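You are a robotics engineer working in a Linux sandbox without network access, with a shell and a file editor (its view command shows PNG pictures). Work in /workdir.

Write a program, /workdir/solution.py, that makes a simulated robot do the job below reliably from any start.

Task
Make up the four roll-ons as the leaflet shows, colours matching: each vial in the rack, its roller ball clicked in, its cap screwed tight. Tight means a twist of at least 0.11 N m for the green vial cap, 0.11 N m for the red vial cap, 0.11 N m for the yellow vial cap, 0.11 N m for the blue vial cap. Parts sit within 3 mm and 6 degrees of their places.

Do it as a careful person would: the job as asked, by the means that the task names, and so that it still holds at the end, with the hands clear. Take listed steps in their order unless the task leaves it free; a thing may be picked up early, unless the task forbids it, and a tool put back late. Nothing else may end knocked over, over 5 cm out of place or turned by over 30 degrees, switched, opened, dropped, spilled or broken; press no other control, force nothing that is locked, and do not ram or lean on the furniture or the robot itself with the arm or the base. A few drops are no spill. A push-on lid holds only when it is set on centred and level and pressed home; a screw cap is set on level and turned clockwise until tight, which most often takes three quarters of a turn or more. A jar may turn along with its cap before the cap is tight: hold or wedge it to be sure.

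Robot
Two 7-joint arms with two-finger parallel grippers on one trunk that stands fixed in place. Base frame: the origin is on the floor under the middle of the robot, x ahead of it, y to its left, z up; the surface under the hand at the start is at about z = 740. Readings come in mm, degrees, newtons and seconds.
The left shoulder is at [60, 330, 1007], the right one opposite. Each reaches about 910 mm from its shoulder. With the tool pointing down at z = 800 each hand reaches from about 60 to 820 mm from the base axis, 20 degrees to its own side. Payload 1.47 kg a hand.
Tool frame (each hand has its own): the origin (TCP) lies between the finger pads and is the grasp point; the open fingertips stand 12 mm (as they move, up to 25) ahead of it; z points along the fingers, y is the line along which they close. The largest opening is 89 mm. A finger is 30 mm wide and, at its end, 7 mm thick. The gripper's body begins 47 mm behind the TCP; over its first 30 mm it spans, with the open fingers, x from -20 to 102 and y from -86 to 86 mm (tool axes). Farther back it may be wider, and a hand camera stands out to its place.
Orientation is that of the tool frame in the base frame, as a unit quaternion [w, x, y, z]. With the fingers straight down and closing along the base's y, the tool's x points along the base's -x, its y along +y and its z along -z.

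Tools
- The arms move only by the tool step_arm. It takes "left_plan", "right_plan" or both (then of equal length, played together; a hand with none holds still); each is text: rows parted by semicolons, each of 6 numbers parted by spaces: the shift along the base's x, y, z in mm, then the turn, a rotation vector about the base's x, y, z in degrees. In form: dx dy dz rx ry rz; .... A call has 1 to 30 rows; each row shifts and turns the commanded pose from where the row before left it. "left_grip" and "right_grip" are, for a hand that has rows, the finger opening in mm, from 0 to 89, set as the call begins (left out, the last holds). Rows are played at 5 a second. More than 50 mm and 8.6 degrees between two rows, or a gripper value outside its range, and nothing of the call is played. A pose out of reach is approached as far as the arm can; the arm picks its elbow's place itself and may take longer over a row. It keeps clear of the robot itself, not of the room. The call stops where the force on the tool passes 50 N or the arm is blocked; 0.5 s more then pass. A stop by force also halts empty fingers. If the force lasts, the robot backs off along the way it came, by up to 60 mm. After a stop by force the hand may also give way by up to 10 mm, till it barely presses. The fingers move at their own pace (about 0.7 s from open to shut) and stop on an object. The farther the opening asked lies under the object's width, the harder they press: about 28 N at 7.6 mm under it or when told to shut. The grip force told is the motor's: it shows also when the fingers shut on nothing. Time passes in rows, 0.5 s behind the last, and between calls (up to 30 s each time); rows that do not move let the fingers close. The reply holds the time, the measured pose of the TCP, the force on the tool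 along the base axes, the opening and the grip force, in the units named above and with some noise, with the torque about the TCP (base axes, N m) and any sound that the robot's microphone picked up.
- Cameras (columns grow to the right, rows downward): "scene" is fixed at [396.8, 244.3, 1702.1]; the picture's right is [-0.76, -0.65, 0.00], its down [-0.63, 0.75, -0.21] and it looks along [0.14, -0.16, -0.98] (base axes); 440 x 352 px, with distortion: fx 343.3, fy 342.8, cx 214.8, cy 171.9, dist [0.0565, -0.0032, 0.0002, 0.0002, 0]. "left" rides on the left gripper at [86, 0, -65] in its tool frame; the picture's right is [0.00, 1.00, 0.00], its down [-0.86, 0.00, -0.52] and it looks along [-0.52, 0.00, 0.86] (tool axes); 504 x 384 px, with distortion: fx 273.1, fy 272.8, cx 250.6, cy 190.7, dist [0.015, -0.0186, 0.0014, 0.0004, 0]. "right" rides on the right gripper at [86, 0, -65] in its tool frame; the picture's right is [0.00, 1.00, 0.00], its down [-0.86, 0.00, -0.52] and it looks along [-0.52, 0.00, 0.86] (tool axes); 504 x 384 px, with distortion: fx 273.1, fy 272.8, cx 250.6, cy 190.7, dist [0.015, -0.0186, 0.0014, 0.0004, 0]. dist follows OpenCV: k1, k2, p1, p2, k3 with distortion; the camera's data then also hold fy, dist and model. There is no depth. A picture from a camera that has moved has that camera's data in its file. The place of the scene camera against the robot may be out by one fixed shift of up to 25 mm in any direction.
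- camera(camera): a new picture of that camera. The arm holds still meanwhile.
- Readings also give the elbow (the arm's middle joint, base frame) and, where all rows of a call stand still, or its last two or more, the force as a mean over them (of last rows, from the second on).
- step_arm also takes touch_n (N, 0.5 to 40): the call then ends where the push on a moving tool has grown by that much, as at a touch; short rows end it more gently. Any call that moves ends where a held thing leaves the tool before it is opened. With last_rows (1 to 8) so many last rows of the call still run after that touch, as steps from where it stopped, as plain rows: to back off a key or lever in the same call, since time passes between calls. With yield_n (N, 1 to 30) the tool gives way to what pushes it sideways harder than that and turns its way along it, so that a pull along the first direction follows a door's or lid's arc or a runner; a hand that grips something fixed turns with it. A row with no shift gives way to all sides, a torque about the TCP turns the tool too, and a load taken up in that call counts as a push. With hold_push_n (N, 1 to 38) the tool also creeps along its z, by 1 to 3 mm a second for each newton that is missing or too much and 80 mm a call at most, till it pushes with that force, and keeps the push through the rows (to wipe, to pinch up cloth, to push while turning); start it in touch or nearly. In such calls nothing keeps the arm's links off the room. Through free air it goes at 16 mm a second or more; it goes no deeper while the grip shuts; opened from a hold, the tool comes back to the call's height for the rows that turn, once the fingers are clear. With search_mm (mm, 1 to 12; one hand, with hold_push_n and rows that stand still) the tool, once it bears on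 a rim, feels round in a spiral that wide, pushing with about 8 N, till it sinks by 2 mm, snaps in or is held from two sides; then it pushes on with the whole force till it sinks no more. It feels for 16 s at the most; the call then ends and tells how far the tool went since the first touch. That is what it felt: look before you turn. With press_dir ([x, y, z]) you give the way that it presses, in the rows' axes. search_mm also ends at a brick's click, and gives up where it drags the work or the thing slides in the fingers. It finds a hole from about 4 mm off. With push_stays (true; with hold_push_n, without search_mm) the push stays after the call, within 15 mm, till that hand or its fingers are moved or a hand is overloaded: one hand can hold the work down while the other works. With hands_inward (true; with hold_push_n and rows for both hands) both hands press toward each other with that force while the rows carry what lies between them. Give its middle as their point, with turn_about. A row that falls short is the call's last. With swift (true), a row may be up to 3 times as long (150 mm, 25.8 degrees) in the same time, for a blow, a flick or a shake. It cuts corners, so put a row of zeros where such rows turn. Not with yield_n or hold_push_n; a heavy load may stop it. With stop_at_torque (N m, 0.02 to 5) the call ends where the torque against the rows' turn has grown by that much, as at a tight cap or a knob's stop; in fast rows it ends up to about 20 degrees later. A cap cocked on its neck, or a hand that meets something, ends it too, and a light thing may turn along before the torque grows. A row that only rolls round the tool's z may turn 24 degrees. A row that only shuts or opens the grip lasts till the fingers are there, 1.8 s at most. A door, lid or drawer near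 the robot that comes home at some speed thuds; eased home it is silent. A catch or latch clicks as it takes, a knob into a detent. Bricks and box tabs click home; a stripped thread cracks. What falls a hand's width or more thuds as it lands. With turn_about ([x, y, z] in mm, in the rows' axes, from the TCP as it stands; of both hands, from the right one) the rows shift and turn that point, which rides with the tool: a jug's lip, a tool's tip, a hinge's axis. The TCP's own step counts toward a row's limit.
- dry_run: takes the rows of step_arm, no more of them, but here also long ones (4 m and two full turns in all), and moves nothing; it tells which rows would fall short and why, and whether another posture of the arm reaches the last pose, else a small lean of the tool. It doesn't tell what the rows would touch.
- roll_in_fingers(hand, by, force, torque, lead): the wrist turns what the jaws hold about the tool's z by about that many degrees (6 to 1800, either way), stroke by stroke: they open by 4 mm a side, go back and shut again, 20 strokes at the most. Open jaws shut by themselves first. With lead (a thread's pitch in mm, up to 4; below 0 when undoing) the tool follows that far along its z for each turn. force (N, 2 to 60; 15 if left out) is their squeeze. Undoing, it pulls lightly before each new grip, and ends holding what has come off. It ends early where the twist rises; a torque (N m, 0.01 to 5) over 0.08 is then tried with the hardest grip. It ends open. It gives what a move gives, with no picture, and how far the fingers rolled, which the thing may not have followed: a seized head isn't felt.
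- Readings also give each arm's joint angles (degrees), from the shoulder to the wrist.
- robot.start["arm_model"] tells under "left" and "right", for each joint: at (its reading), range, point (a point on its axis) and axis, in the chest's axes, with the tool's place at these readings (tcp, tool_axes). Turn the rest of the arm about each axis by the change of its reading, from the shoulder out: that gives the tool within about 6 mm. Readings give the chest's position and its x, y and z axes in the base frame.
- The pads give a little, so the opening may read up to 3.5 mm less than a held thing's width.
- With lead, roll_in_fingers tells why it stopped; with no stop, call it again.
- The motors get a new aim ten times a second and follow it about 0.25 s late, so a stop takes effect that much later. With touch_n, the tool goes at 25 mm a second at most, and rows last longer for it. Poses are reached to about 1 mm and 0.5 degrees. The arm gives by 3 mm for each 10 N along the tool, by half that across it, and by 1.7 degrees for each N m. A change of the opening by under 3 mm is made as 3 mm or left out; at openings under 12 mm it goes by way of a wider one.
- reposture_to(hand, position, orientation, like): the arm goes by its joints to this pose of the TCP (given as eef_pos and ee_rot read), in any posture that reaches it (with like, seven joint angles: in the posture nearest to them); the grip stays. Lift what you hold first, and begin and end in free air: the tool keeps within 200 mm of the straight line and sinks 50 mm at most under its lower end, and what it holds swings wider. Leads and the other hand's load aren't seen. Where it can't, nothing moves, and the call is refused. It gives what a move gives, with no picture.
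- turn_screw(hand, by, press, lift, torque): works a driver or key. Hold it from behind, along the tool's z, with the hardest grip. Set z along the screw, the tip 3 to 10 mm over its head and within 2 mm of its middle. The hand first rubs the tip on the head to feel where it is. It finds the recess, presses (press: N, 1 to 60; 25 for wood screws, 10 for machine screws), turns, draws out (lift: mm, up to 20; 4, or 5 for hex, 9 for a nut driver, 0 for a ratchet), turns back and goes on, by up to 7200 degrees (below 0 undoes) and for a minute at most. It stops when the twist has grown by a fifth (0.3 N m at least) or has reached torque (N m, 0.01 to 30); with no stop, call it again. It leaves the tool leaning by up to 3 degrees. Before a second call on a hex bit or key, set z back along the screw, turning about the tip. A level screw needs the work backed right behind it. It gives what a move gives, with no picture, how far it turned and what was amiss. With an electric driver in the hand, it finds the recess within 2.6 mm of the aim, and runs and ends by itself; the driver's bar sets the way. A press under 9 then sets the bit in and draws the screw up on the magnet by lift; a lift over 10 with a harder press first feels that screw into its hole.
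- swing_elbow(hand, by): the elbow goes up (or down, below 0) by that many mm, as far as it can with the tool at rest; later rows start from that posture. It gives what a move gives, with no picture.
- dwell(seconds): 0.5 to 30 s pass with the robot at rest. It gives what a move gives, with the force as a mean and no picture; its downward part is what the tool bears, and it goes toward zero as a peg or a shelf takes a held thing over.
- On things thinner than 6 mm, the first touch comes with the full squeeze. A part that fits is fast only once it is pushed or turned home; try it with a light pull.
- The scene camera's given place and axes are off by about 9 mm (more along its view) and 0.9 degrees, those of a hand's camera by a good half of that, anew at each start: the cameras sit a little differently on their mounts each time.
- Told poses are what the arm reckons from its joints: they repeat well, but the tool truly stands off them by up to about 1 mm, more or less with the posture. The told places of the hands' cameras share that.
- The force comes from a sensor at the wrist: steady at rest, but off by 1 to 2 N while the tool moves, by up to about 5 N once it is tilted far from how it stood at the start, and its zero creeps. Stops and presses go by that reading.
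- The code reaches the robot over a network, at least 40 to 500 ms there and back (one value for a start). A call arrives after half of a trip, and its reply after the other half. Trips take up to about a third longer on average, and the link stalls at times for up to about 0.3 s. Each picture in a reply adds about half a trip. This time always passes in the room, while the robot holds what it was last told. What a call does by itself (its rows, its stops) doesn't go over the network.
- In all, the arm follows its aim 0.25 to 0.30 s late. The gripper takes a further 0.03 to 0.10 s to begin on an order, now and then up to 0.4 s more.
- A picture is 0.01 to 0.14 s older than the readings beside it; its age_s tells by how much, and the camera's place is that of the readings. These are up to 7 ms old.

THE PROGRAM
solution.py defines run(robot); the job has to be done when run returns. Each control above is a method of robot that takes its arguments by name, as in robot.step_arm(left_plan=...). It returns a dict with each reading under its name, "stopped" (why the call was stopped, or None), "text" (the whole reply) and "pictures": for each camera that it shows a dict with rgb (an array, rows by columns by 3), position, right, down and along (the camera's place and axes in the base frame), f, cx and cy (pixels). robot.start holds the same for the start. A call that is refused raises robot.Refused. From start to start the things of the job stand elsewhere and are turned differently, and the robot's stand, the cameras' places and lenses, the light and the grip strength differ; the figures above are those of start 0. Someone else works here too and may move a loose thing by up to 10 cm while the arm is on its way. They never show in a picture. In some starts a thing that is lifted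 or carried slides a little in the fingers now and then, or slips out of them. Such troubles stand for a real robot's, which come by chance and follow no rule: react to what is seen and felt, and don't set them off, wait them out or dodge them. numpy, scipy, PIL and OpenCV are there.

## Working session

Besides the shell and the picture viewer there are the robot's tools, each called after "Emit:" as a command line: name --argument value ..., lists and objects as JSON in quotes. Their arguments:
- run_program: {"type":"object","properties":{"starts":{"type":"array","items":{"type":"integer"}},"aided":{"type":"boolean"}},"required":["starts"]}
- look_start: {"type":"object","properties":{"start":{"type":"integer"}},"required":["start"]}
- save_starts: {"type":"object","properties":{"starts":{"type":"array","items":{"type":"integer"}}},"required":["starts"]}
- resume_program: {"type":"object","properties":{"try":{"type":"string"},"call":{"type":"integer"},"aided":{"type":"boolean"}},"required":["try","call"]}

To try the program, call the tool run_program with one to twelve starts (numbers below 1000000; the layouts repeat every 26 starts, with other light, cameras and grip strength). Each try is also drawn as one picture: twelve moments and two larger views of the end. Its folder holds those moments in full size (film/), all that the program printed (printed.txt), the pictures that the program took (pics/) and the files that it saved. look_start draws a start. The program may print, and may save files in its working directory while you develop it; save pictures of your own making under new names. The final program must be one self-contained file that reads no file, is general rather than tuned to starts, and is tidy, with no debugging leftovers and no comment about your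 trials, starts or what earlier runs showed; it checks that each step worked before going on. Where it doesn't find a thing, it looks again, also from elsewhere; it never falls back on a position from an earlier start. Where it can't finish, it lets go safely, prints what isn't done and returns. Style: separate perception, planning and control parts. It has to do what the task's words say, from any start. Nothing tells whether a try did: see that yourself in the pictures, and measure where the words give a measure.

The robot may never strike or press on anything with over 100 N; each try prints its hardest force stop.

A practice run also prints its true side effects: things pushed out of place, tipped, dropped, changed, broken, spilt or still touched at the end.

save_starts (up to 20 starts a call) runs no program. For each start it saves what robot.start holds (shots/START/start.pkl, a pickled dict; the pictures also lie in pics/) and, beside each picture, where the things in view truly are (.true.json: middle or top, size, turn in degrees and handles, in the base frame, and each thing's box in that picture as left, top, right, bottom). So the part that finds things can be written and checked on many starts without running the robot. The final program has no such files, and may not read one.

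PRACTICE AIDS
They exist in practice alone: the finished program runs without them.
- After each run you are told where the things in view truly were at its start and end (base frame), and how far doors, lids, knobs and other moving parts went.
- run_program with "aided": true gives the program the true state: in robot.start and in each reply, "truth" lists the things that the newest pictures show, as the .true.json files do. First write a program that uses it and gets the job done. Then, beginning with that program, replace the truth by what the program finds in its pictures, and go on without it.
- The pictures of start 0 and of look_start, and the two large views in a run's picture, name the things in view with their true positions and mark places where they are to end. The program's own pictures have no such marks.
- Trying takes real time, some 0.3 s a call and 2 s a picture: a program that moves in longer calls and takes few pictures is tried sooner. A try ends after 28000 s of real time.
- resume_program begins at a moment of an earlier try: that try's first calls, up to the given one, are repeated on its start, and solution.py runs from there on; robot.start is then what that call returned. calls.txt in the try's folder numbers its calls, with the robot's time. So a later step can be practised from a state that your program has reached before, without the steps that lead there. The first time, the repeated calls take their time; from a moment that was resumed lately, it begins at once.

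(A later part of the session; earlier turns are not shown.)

View /workdir/runs/015_start2/film.png

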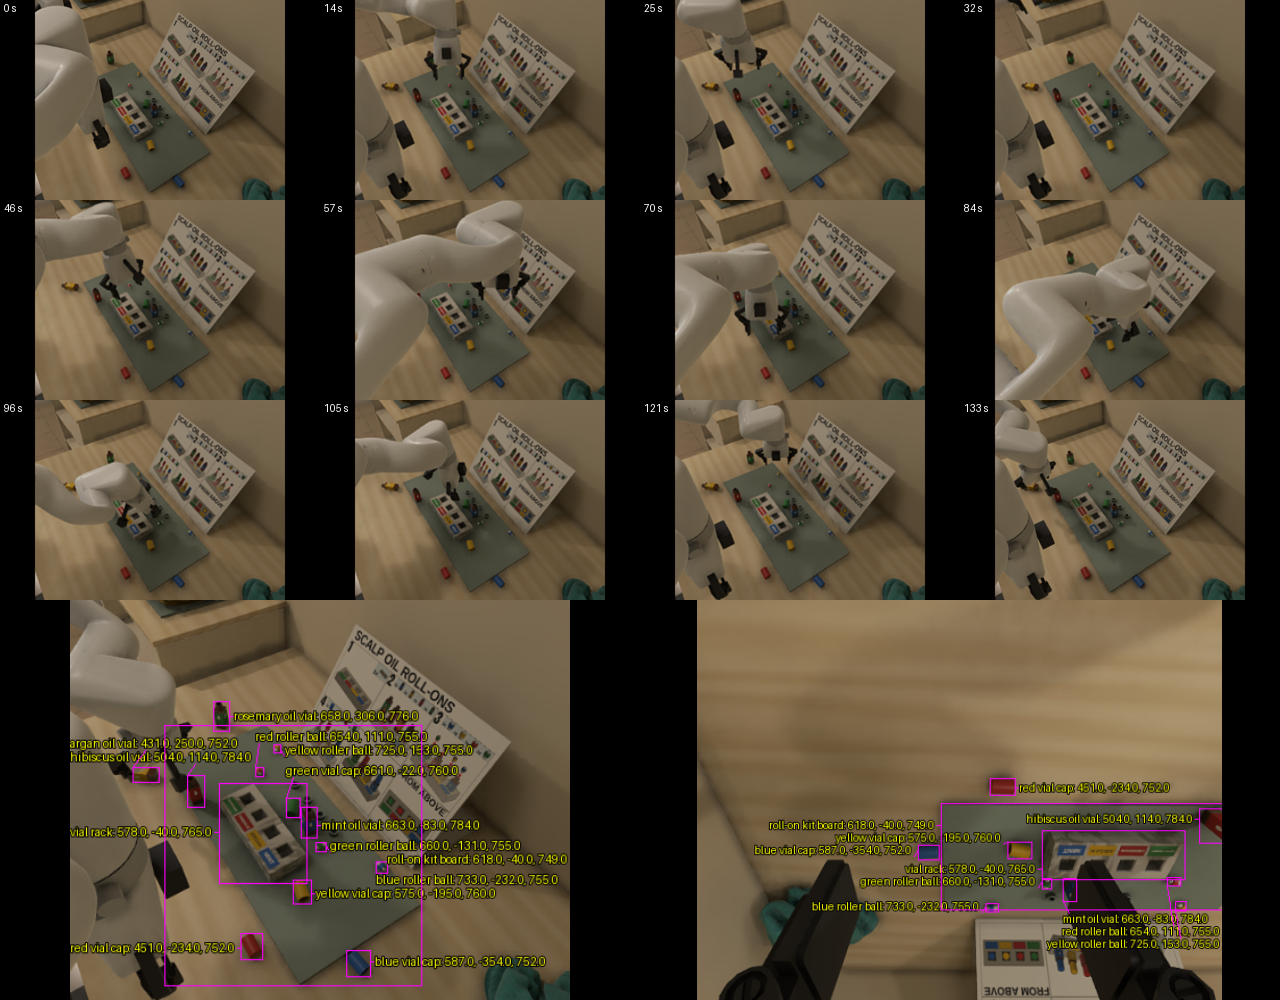

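Emit:
run_program --starts '[0,3,4,5,6,7,8,9,10,11,12,13]' --aided true

```text
start 0: the program ran to its end; ended at 147 s after 76 calls; force stops 0; side effects: none; picture: runs/016_start0/film.png
truly, at the start (base frame, mm): vial rack middle [524.0, 25.0, 764.0], turned -7.0 degrees; rosemary oil vial middle [691.0, 288.0, 784.0], turned -46.0 degrees; hibiscus oil vial middle [553.0, 244.0, 784.0], turned 49.0 degrees; argan oil vial middle [504.0, 289.0, 784.0], turned -85.0 degrees; mint oil vial middle [618.0, 272.0, 784.0], turned 55.0 degrees; green roller ball middle [738.0, 261.0, 755.0], turned 96.0 degrees; green vial cap middle [742.0, 12.0, 760.0], turned -173.0 degrees; red roller ball middle [723.0, 211.0, 755.0], turned -2.0 degrees; red vial cap middle [526.0, -164.0, 760.0], turned 137.0 degrees; yellow roller ball middle [724.0, -86.0, 755.0], turned 14.0 degrees; yellow vial cap middle [491.0, -118.0, 760.0], turned -145.0 degrees; blue roller ball middle [724.0, 93.0, 755.0], turned -45.0 degrees; blue vial cap middle [594.0, -271.0, 752.0], turned -148.0 degrees; roll-on kit board middle [618.0, 60.0, 749.0], turned -90.0 degrees
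truly, at the end (base frame, mm): vial rack middle [524.0, 25.0, 764.0], turned -7.0 degrees; rosemary oil vial middle [691.0, 288.0, 784.0], turned -46.0 degrees; hibiscus oil vial middle [553.0, 244.0, 784.0], turned 49.0 degrees; argan oil vial middle [504.0, 289.0, 784.0], turned -85.0 degrees; mint oil vial middle [618.0, 272.0, 784.0], turned 55.0 degrees; green roller ball middle [738.0, 261.0, 755.0], turned 96.0 degrees; red roller ball middle [723.0, 211.0, 755.0], turned -2.0 degrees; red vial cap middle [526.0, -164.0, 760.0], turned 137.0 degrees; yellow roller ball middle [724.0, -86.0, 755.0], turned 14.0 degrees; yellow vial cap middle [491.0, -118.0, 760.0], turned -145.0 degrees; blue roller ball middle [724.0, 93.0, 755.0], turned -45.0 degrees; blue vial cap middle [594.0, -271.0, 752.0], turned -148.0 degrees; roll-on kit board middle [618.0, 60.0, 749.0], turned -90.0 degrees; roll-on leaflet middle [877.0, 68.0, 873.0], turned -92.0 degrees
real 108 s, of it in calls 103

start 3: the program ran to its end; ended at 122 s after 77 calls; force stops 0; side effects: none; picture: runs/016_start3/film.png
truly, at the start (base frame, mm): vial rack middle [575.0, 37.0, 765.0], turned -88.0 degrees; rosemary oil vial middle [627.0, 405.0, 776.0], turned 95.0 degrees; hibiscus oil vial middle [489.0, 222.0, 784.0], turned 154.0 degrees; argan oil vial middle [483.0, 296.0, 784.0], turned -96.0 degrees; mint oil vial middle [661.0, 55.0, 784.0], turned 45.0 degrees; green roller ball middle [716.0, 135.0, 755.0], turned 164.0 degrees; green vial cap middle [640.0, -104.0, 760.0], turned 76.0 degrees; red roller ball middle [709.0, -138.0, 755.0], turned 130.0 degrees; red vial cap middle [566.0, -184.0, 760.0], turned 105.0 degrees; yellow roller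 ball middle [652.0, 96.0, 755.0], turned -109.0 degrees; yellow vial cap middle [532.0, -113.0, 760.0], turned 73.0 degrees; blue roller ball middle [646.0, 225.0, 755.0], turned 133.0 degrees; blue vial cap middle [668.0, -305.0, 752.0], turned 73.0 degrees; roll-on kit board middle [615.0, 38.0, 749.0], turned -88.0 degrees
truly, at the end (base frame, mm): vial rack middle [575.0, 37.0, 765.0], turned -88.0 degrees; rosemary oil vial middle [627.0, 405.0, 776.0], turned 95.0 degrees; hibiscus oil vial middle [489.0, 222.0, 784.0], turned 154.0 degrees; argan oil vial middle [483.0, 296.0, 784.0], turned -96.0 degrees; mint oil vial middle [661.0, 55.0, 784.0], turned 45.0 degrees; green roller ball middle [716.0, 135.0, 755.0], turned 164.0 degrees; red roller ball middle [709.0, -138.0, 755.0], turned 130.0 degrees; red vial cap middle [566.0, -184.0, 760.0], turned 105.0 degrees; yellow roller ball middle [652.0, 96.0, 755.0], turned -109.0 degrees; yellow vial cap middle [532.0, -113.0, 760.0], turned 73.0 degrees; blue roller ball middle [646.0, 225.0, 755.0], turned 133.0 degrees; blue vial cap middle [668.0, -305.0, 752.0], turned 73.0 degrees; roll-on kit board middle [615.0, 38.0, 749.0], turned -88.0 degrees; roll-on leaflet middle [874.0, 142.0, 873.0], turned -87.0 degrees
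real 98 s, of it in calls 93

start 4: the program ran to its end; ended at 122 s after 72 calls; force stops 0; side effects: none; picture: runs/016_start4/film.png
truly, at the start (base frame, mm): vial rack middle [543.0, -19.0, 764.0], turned -168.0 degrees; rosemary oil vial middle [699.0, 364.0, 776.0], turned -13.0 degrees; hibiscus oil vial middle [454.0, 199.0, 776.0], turned 142.0 degrees; argan oil vial middle [503.0, 263.0, 784.0], turned 102.0 degrees; mint oil vial middle [684.0, -85.0, 784.0], turned -28.0 degrees; green roller ball middle [700.0, 110.0, 755.0], turned 89.0 degrees; green vial cap middle [717.0, -146.0, 760.0], turned 55.0 degrees; red roller ball middle [736.0, 159.0, 755.0], turned -137.0 degrees; red vial cap middle [510.0, -215.0, 760.0], turned 114.0 degrees; yellow roller ball middle [652.0, 220.0, 755.0], turned -72.0 degrees; yellow vial cap middle [417.0, -117.0, 752.0], turned 13.0 degrees; blue roller ball middle [672.0, 72.0, 755.0], turned 168.0 degrees; blue vial cap middle [663.0, -330.0, 752.0], turned 153.0 degrees
truly, at the end (base frame, mm): vial rack middle [543.0, -19.0, 764.0], turned -168.0 degrees; rosemary oil vial middle [699.0, 364.0, 776.0], turned -13.0 degrees; hibiscus oil vial middle [454.0, 199.0, 776.0], turned 142.0 degrees; argan oil vial middle [503.0, 263.0, 784.0], turned 102.0 degrees; mint oil vial middle [684.0, -85.0, 784.0], turned -28.0 degrees; green roller ball middle [700.0, 110.0, 755.0], turned 89.0 degrees; green vial cap middle [717.0, -146.0, 760.0], turned 55.0 degrees; red roller ball middle [736.0, 159.0, 755.0], turned -137.0 degrees; red vial cap middle [510.0, -215.0, 760.0], turned 114.0 degrees; yellow roller ball middle [652.0, 220.0, 755.0], turned -72.0 degrees; yellow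 vial cap middle [417.0, -117.0, 752.0], turned 13.0 degrees; blue roller ball middle [672.0, 72.0, 755.0], turned 168.0 degrees; blue vial cap middle [663.0, -330.0, 752.0], turned 153.0 degrees; roll-on kit board middle [618.0, 10.0, 749.0], turned -90.0 degrees; roll-on leaflet middle [876.0, -4.0, 873.0], turned -91.0 degrees
real 97 s, of it in calls 92

start 5: the program ran to its end; ended at 100 s after 77 calls; force stops 0; side effects: none; picture: runs/016_start5/film.png
truly, at the start (base frame, mm): vial rack middle [532.0, -59.0, 765.0], turned -81.0 degrees; rosemary oil vial middle [630.0, 245.0, 784.0], turned -28.0 degrees; hibiscus oil vial middle [526.0, 139.0, 784.0], turned -16.0 degrees; argan oil vial middle [542.0, 193.0, 784.0], turned -39.0 degrees; mint oil vial middle [647.0, -102.0, 784.0], turned 9.0 degrees; green roller ball middle [613.0, 139.0, 755.0], turned 161.0 degrees; green vial cap middle [669.0, -180.0, 760.0], turned 129.0 degrees; red roller ball middle [719.0, -37.0, 755.0], turned 104.0 degrees; red vial cap middle [454.0, -282.0, 756.0], turned -125.0 degrees; yellow roller ball middle [689.0, 174.0, 755.0], turned -69.0 degrees; yellow vial cap middle [492.0, -220.0, 760.0], turned -144.0 degrees; blue roller ball middle [718.0, -177.0, 755.0], turned 121.0 degrees; blue vial cap middle [662.0, -373.0, 752.0], turned 115.0 degrees; roll-on kit board middle [606.0, -38.0, 749.0], turned -92.0 degrees
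truly, at the end (base frame, mm): vial rack middle [532.0, -59.0, 765.0], turned -81.0 degrees; rosemary oil vial middle [630.0, 245.0, 784.0], turned -28.0 degrees; hibiscus oil vial middle [526.0, 139.0, 784.0], turned -16.0 degrees; argan oil vial middle [542.0, 193.0, 784.0], turned -39.0 degrees; mint oil vial middle [647.0, -102.0, 784.0], turned 9.0 degrees; green roller ball middle [613.0, 139.0, 755.0], turned 161.0 degrees; green vial cap middle [669.0, -180.0, 760.0], turned 129.0 degrees; red roller ball middle [719.0, -37.0, 755.0], turned 104.0 degrees; red vial cap middle [454.0, -282.0, 756.0], turned -125.0 degrees; yellow roller ball middle [689.0, 174.0, 755.0], turned -69.0 degrees; yellow vial cap middle [492.0, -220.0, 760.0], turned -144.0 degrees; blue roller ball middle [718.0, -177.0, 755.0], turned 121.0 degrees; blue vial cap middle [662.0, -373.0, 752.0], turned 115.0 degrees; roll-on kit board middle [606.0, -38.0, 749.0], turned -92.0 degrees; roll-on leaflet middle [883.0, -28.0, 873.0], turned -91.0 degrees
real 86 s, of it in calls 81

start 6: the program ran to its end; ended at 117 s after 76 calls; force stops 0; side effects: none; picture: runs/016_start6/film.png
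truly, at the start (base frame, mm): vial rack middle [520.0, 4.0, 764.0], turned 36.0 degrees; rosemary oil vial middle [766.0, 270.0, 752.0], turned -168.0 degrees; hibiscus oil vial middle [475.0, 181.0, 784.0], turned 127.0 degrees; argan oil vial middle [489.0, 253.0, 784.0], turned -25.0 degrees; mint oil vial middle [768.0, -95.0, 773.0], turned -179.0 degrees; green roller ball middle [705.0, -138.0, 755.0], turned 69.0 degrees; green vial cap middle [704.0, -177.0, 760.0], turned 131.0 degrees; red roller ball middle [614.0, 195.0, 755.0], turned -16.0 degrees; red vial cap middle [534.0, -274.0, 760.0], turned -42.0 degrees; yellow roller ball middle [647.0, 208.0, 755.0], turned 9.0 degrees; yellow vial cap middle [439.0, -131.0, 752.0], turned 166.0 degrees; blue roller ball middle [755.0, 84.0, 747.0], turned -153.0 degrees; blue vial cap middle [610.0, -330.0, 752.0], turned -90.0 degrees; roll-on kit board middle [603.0, -4.0, 749.0], turned -87.0 degrees
truly, at the end (base frame, mm): vial rack middle [520.0, 4.0, 764.0], turned 36.0 degrees; rosemary oil vial middle [766.0, 270.0, 752.0], turned -168.0 degrees; hibiscus oil vial middle [475.0, 181.0, 784.0], turned 127.0 degrees; argan oil vial middle [489.0, 253.0, 784.0], turned -25.0 degrees; mint oil vial middle [768.0, -95.0, 773.0], turned -179.0 degrees; green roller ball middle [705.0, -138.0, 755.0], turned 69.0 degrees; green vial cap middle [704.0, -177.0, 760.0], turned 131.0 degrees; red roller ball middle [614.0, 195.0, 755.0], turned -16.0 degrees; red vial cap middle [534.0, -274.0, 760.0], turned -42.0 degrees; yellow roller ball middle [647.0, 208.0, 755.0], turned 9.0 degrees; yellow vial cap middle [439.0, -131.0, 752.0], turned 166.0 degrees; blue roller ball middle [755.0, 84.0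, 747.0], turned -153.0 degrees; blue vial cap middle [610.0, -330.0, 752.0], turned -90.0 degrees; roll-on leaflet middle [868.0, 1.0, 873.0], turned -90.0 degrees; roll-on kit board middle [603.0, -4.0, 749.0], turned -87.0 degrees
real 93 s, of it in calls 89

start 7: the program ran to its end; ended at 103 s after 74 calls; force stops 0; side effects: none; picture: runs/016_start7/film.png
truly, at the start (base frame, mm): vial rack middle [579.0, 14.0, 765.0], turned -101.0 degrees; rosemary oil vial middle [772.0, 338.0, 776.0], turned -18.0 degrees; hibiscus oil vial middle [617.0, 239.0, 784.0], turned 98.0 degrees; argan oil vial middle [569.0, 242.0, 784.0], turned -60.0 degrees; mint oil vial middle [757.0, 178.0, 784.0], turned -130.0 degrees; green roller ball middle [706.0, 121.0, 755.0], turned -162.0 degrees; green vial cap middle [790.0, -97.0, 759.0], turned 79.0 degrees; red roller ball middle [810.0, 208.0, 747.0], turned -66.0 degrees; red vial cap middle [564.0, -238.0, 760.0], turned 70.0 degrees; yellow roller ball middle [664.0, -62.0, 755.0], turned 89.0 degrees; yellow vial cap middle [598.0, -157.0, 760.0], turned 100.0 degrees; blue roller ball middle [693.0, -155.0, 755.0], turned -180.0 degrees; blue vial cap middle [633.0, -240.0, 760.0], turned 140.0 degrees; folded yellow t-shirt middle [842.0, 798.0, 899.0], turned -89.0 degrees; folded yellow t-shirt middle [851.0, 802.0, 878.0], turned -91.0 degrees; linen board middle [848.0, 800.0, 864.0], turned -90.0 degrees
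truly, at the end (base frame, mm): vial rack middle [579.0, 14.0, 765.0], turned -101.0 degrees; rosemary oil vial middle [772.0, 338.0, 776.0], turned -18.0 degrees; hibiscus oil vial middle [617.0, 239.0, 784.0], turned 98.0 degrees; argan oil vial middle [569.0, 242.0, 784.0], turned -60.0 degrees; mint oil vial middle [757.0, 178.0, 784.0], turned -130.0 degrees; green roller ball middle [706.0, 121.0, 755.0], turned -162.0 degrees; green vial cap middle [790.0, -97.0, 759.0], turned 79.0 degrees; red roller ball middle [810.0, 208.0, 747.0], turned -66.0 degrees; red vial cap middle [564.0, -238.0, 760.0], turned 70.0 degrees; yellow roller ball middle [664.0, -62.0, 755.0], turned 89.0 degrees; yellow vial cap middle [598.0, -157.0, 760.0], turned 100.0 degrees; blue roller ball middle [693.0, -155.0, 755.0], turned -180.0 degrees; blue vial cap middle [633.0, -240.0, 760.0], turned 140.0 degrees; roll-on leaflet middle [923.0, 10.0, 873.0], turned -90.0 degrees; roll-on kit board middle [670.0, 8.0, 749.0], turned -89.0 degrees
real 87 s, of it in calls 83

start 8: the program ran to its end; ended at 106 s after 74 calls; force stops 0; side effects: none; picture: runs/016_start8/film.png
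truly, at the start (base frame, mm): vial rack middle [520.0, 103.0, 764.0], turned -30.0 degrees; rosemary oil vial middle [755.0, 372.0, 776.0], turned -115.0 degrees; hibiscus oil vial middle [529.0, 235.0, 784.0], turned 128.0 degrees; argan oil vial middle [538.0, 297.0, 784.0], turned 113.0 degrees; mint oil vial middle [746.0, 173.0, 784.0], turned 37.0 degrees; green roller ball middle [766.0, -74.0, 747.0], turned -4.0 degrees; green vial cap middle [694.0, -64.0, 760.0], turned -70.0 degrees; red roller ball middle [715.0, -131.0, 755.0], turned 65.0 degrees; red vial cap middle [519.0, -134.0, 760.0], turned -4.0 degrees; yellow roller ball middle [669.0, 1.0, 755.0], turned 22.0 degrees; yellow vial cap middle [559.0, -70.0, 760.0], turned 36.0 degrees; blue roller ball middle [743.0, 68.0, 755.0], turned 2.0 degrees; blue vial cap middle [624.0, -255.0, 752.0], turned 96.0 degrees; roll-on kit board middle [618.0, 60.0, 749.0], turned -90.0 degrees
truly, at the end (base frame, mm): vial rack middle [520.0, 103.0, 764.0], turned -30.0 degrees; hibiscus oil vial middle [529.0, 235.0, 784.0], turned 128.0 degrees; argan oil vial middle [538.0, 297.0, 784.0], turned 113.0 degrees; mint oil vial middle [746.0, 173.0, 784.0], turned 37.0 degrees; green roller ball middle [766.0, -74.0, 747.0], turned -4.0 degrees; green vial cap middle [694.0, -64.0, 760.0], turned -70.0 degrees; red roller ball middle [715.0, -131.0, 755.0], turned 65.0 degrees; red vial cap middle [519.0, -134.0, 760.0], turned -4.0 degrees; yellow roller ball middle [669.0, 1.0, 755.0], turned 22.0 degrees; yellow vial cap middle [559.0, -70.0, 760.0], turned 36.0 degrees; blue roller ball middle [743.0, 68.0, 755.0], turned 2.0 degrees; blue vial cap middle [624.0, -255.0, 752.0], turned 96.0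 degrees; roll-on kit board middle [618.0, 60.0, 749.0], turned -90.0 degrees; roll-on leaflet middle [873.0, 60.0, 873.0], turned -90.0 degrees
real 88 s, of it in calls 83

start 9: the program ran to its end; ended at 109 s after 77 calls; force stops 0; side effects: none; picture: runs/016_start9/film.png
truly, at the start (base frame, mm): vial rack middle [571.0, -112.0, 765.0], turned 94.0 degrees; rosemary oil vial middle [652.0, 135.0, 784.0], turned -52.0 degrees; hibiscus oil vial middle [415.0, 49.0, 752.0], turned 52.0 degrees; argan oil vial middle [568.0, 100.0, 784.0], turned -70.0 degrees; mint oil vial middle [601.0, 41.0, 784.0], turned 42.0 degrees; green roller ball middle [737.0, -77.0, 755.0], turned -176.0 degrees; green vial cap middle [614.0, -339.0, 760.0], turned 163.0 degrees; red roller ball middle [656.0, -267.0, 755.0], turned -153.0 degrees; red vial cap middle [531.0, -356.0, 760.0], turned 137.0 degrees; yellow roller ball middle [728.0, -313.0, 755.0], turned 123.0 degrees; yellow vial cap middle [533.0, -274.0, 760.0], turned -47.0 degrees; blue roller ball middle [657.0, -147.0, 755.0], turned 169.0 degrees; blue vial cap middle [741.0, -395.0, 760.0], turned 141.0 degrees; roll-on kit board middle [618.0, -140.0, 749.0], turned -90.0 degrees
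truly, at the end (base frame, mm): vial rack middle [571.0, -112.0, 765.0], turned 94.0 degrees; rosemary oil vial middle [652.0, 135.0, 784.0], turned -52.0 degrees; hibiscus oil vial middle [415.0, 49.0, 752.0], turned 52.0 degrees; argan oil vial middle [568.0, 100.0, 784.0], turned -70.0 degrees; mint oil vial middle [601.0, 41.0, 784.0], turned 42.0 degrees; green roller ball middle [737.0, -77.0, 755.0], turned -176.0 degrees; green vial cap middle [614.0, -339.0, 760.0], turned 163.0 degrees; red roller ball middle [656.0, -267.0, 755.0], turned -153.0 degrees; red vial cap middle [531.0, -356.0, 760.0], turned 137.0 degrees; yellow roller ball middle [728.0, -313.0, 755.0], turned 123.0 degrees; yellow vial cap middle [533.0, -274.0, 760.0], turned -47.0 degrees; blue roller ball middle [657.0, -147.0, 755.0], turned 169.0 degrees; blue vial cap middle [741.0, -395.0, 760.0], turned 141.0 degrees; roll-on kit board middle [618.0, -140.0, 749.0], turned -90.0 degrees
real 87 s, of it in calls 83

start 10: the program ran to its end; ended at 111 s after 73 calls; force stops 0; side effects: none; picture: runs/016_start10/film.png
truly, at the start (base frame, mm): vial rack middle [489.0, -111.0, 763.0], turned 172.0 degrees; rosemary oil vial middle [599.0, 201.0, 784.0], turned 79.0 degrees; hibiscus oil vial middle [518.0, 123.0, 784.0], turned -80.0 degrees; argan oil vial middle [520.0, 219.0, 784.0], turned -126.0 degrees; mint oil vial middle [745.0, 139.0, 784.0], turned 109.0 degrees; green roller ball middle [661.0, -144.0, 755.0], turned -134.0 degrees; green vial cap middle [695.0, -215.0, 760.0], turned -103.0 degrees; red roller ball middle [744.0, -137.0, 755.0], turned -161.0 degrees; red vial cap middle [491.0, -289.0, 760.0], turned -37.0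 degrees; yellow roller ball middle [706.0, -170.0, 755.0], turned 12.0 degrees; yellow vial cap middle [548.0, -32.0, 760.0], turned -23.0 degrees; blue roller ball middle [660.0, 26.0, 755.0], turned -132.0 degrees; blue vial cap middle [707.0, -306.0, 760.0], turned -83.0 degrees; roll-on kit board middle [620.0, -29.0, 749.0], turned -91.0 degrees
truly, at the end (base frame, mm): vial rack middle [489.0, -111.0, 763.0], turned 172.0 degrees; rosemary oil vial middle [599.0, 201.0, 784.0], turned 79.0 degrees; hibiscus oil vial middle [518.0, 123.0, 784.0], turned -80.0 degrees; argan oil vial middle [520.0, 219.0, 784.0], turned -126.0 degrees; mint oil vial middle [745.0, 139.0, 784.0], turned 109.0 degrees; green roller ball middle [661.0, -144.0, 755.0], turned -134.0 degrees; green vial cap middle [695.0, -215.0, 760.0], turned -103.0 degrees; red roller ball middle [744.0, -137.0, 755.0], turned -161.0 degrees; red vial cap middle [491.0, -289.0, 760.0], turned -37.0 degrees; yellow roller ball middle [706.0, -170.0, 755.0], turned 12.0 degrees; yellow vial cap middle [548.0, -32.0, 760.0], turned -23.0 degrees; blue roller ball middle [660.0, 26.0, 755.0], turned -132.0 degrees; blue vial cap middle [707.0, -306.0, 760.0], turned -83.0 degrees; roll-on kit board middle [620.0, -29.0, 749.0], turned -91.0 degrees; roll-on leaflet middle [880.0, -70.0, 873.0], turned -90.0 degrees
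real 90 s, of it in calls 85

start 11: the program ran to its end; ended at 111 s after 75 calls; force stops 0; side effects: none; picture: runs/016_start11/film.png
truly, at the start (base frame, mm): vial rack middle [576.0, -45.0, 765.0], turned -92.0 degrees; rosemary oil vial middle [639.0, 322.0, 776.0], turned -22.0 degrees; hibiscus oil vial middle [514.0, 113.0, 784.0], turned -136.0 degrees; argan oil vial middle [504.0, 186.0, 784.0], turned -129.0 degrees; mint oil vial middle [712.0, -105.0, 784.0], turned 63.0 degrees; green roller ball middle [711.0, -59.0, 755.0], turned -165.0 degrees; green vial cap middle [723.0, -229.0, 760.0], turned 100.0 degrees; red roller ball middle [730.0, -191.0, 755.0], turned 93.0 degrees; red vial cap middle [466.0, -270.0, 756.0], turned -140.0 degrees; yellow roller ball middle [700.0, 135.0, 755.0], turned 116.0 degrees; yellow vial cap middle [555.0, -192.0, 760.0], turned 94.0 degrees; blue roller ball middle [640.0, -29.0, 755.0], turned 106.0 degrees; blue vial cap middle [617.0, -307.0, 760.0], turned 144.0 degrees; roll-on kit board middle [616.0, -47.0, 749.0], turned -92.0 degrees
truly, at the end (base frame, mm): vial rack middle [576.0, -45.0, 765.0], turned -92.0 degrees; rosemary oil vial middle [639.0, 322.0, 776.0], turned -22.0 degrees; hibiscus oil vial middle [514.0, 113.0, 784.0], turned -136.0 degrees; argan oil vial middle [504.0, 186.0, 784.0], turned -129.0 degrees; mint oil vial middle [712.0, -105.0, 784.0], turned 63.0 degrees; green roller ball middle [711.0, -59.0, 755.0], turned -165.0 degrees; green vial cap middle [723.0, -229.0, 760.0], turned 100.0 degrees; red roller ball middle [730.0, -191.0, 755.0], turned 93.0 degrees; red vial cap middle [466.0, -270.0, 756.0], turned -140.0 degrees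; yellow roller ball middle [700.0, 135.0, 755.0], turned 116.0 degrees; yellow vial cap middle [555.0, -192.0, 760.0], turned 94.0 degrees; blue roller ball middle [640.0, -29.0, 755.0], turned 106.0 degrees; blue vial cap middle [617.0, -307.0, 760.0], turned 144.0 degrees; roll-on kit board middle [616.0, -47.0, 749.0], turned -92.0 degrees; roll-on leaflet middle [874.0, -38.0, 873.0], turned -88.0 degrees
real 90 s, of it in calls 84

start 12: the program ran to its end; ended at 130 s after 74 calls; force stops 0; side effects: none; picture: runs/016_start12/film.png
truly, at the start (base frame, mm): vial rack middle [525.0, 81.0, 765.0], turned -65.0 degrees; rosemary oil vial middle [590.0, 221.0, 784.0], turned -81.0 degrees; hibiscus oil vial middle [495.0, 248.0, 784.0], turned 76.0 degrees; argan oil vial middle [559.0, 291.0, 784.0], turned -68.0 degrees; mint oil vial middle [632.0, 258.0, 784.0], turned -140.0 degrees; green roller ball middle [644.0, -52.0, 755.0], turned 135.0 degrees; green vial cap middle [615.0, -155.0, 760.0], turned -101.0 degrees; red roller ball middle [667.0, 53.0, 755.0], turned -144.0 degrees; red vial cap middle [527.0, -187.0, 760.0], turned 79.0 degrees; yellow roller ball middle [625.0, -98.0, 755.0], turned 75.0 degrees; yellow vial cap middle [503.0, -98.0, 760.0], turned 152.0 degrees; blue roller ball middle [713.0, 173.0, 755.0], turned 177.0 degrees; blue vial cap middle [628.0, -264.0, 752.0], turned -116.0 degrees; roll-on kit board middle [616.0, 52.0, 749.0], turned -88.0 degrees
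truly, at the end (base frame, mm): vial rack middle [525.0, 81.0, 765.0], turned -65.0 degrees; rosemary oil vial middle [590.0, 221.0, 784.0], turned -81.0 degrees; hibiscus oil vial middle [495.0, 248.0, 784.0], turned 76.0 degrees; argan oil vial middle [559.0, 291.0, 784.0], turned -68.0 degrees; mint oil vial middle [632.0, 258.0, 784.0], turned -140.0 degrees; green roller ball middle [644.0, -52.0, 755.0], turned 135.0 degrees; green vial cap middle [615.0, -155.0, 760.0], turned -101.0 degrees; red roller ball middle [667.0, 53.0, 755.0], turned -144.0 degrees; red vial cap middle [527.0, -187.0, 760.0], turned 79.0 degrees; yellow roller ball middle [625.0, -98.0, 755.0], turned 75.0 degrees; yellow vial cap middle [503.0, -98.0, 760.0], turned 152.0 degrees; blue roller ball middle [713.0, 173.0, 755.0], turned 177.0 degrees; blue vial cap middle [628.0, -264.0, 752.0], turned -116.0 degrees; roll-on kit board middle [616.0, 52.0, 749.0], turned -88.0 degrees; roll-on leaflet middle [877.0, 106.0, 873.0], turned -88.0 degrees
real 100 s, of it in calls 96

start 13: the program ran to its end; ended at 112 s after 76 calls; force stops 0; side effects: none; picture: runs/016_start13/film.png
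truly, at the start (base frame, mm): vial rack middle [543.0, -162.0, 764.0], turned 21.0 degrees; rosemary oil vial middle [740.0, 148.0, 784.0], turned -14.0 degrees; hibiscus oil vial middle [554.0, 66.0, 784.0], turned -39.0 degrees; argan oil vial middle [538.0, 170.0, 784.0], turned 176.0 degrees; mint oil vial middle [705.0, 61.0, 784.0], turned 44.0 degrees; green roller ball middle [642.0, 66.0, 755.0], turned -104.0 degrees; green vial cap middle [736.0, -289.0, 760.0], turned 38.0 degrees; red roller ball middle [644.0, -277.0, 755.0], turned 177.0 degrees; red vial cap middle [565.0, -335.0, 765.0], turned -91.0 degrees; yellow roller ball middle [728.0, -10.0, 755.0], turned -107.0 degrees; yellow vial cap middle [557.0, -45.0, 760.0], turned 42.0 degrees; blue roller ball middle [678.0, -14.0, 755.0], turned -110.0 degrees; blue vial cap middle [711.0, -365.0, 760.0], turned 134.0 degrees; roll-on kit board middle [620.0, -96.0, 749.0], turned -91.0 degrees
truly, at the end (base frame, mm): vial rack middle [543.0, -162.0, 764.0], turned 21.0 degrees; rosemary oil vial middle [740.0, 148.0, 784.0], turned -14.0 degrees; hibiscus oil vial middle [554.0, 66.0, 784.0], turned -39.0 degrees; argan oil vial middle [538.0, 170.0, 784.0], turned 176.0 degrees; mint oil vial middle [705.0, 61.0, 784.0], turned 44.0 degrees; green roller ball middle [642.0, 66.0, 755.0], turned -104.0 degrees; green vial cap middle [736.0, -289.0, 760.0], turned 38.0 degrees; red roller ball middle [644.0, -277.0, 755.0], turned 177.0 degrees; red vial cap middle [565.0, -335.0, 765.0], turned -91.0 degrees; yellow roller ball middle [728.0, -10.0, 755.0], turned -107.0 degrees; yellow vial cap middle [557.0, -45.0, 760.0], turned 42.0 degrees; blue roller ball middle [678.0, -14.0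, 755.0], turned -110.0 degrees; blue vial cap middle [711.0, -365.0, 760.0], turned 134.0 degrees; roll-on kit board middle [620.0, -96.0, 749.0], turned -91.0 degrees; roll-on leaflet middle [879.0, -139.0, 873.0], turned -89.0 degrees
real 90 s, of it in calls 86
```

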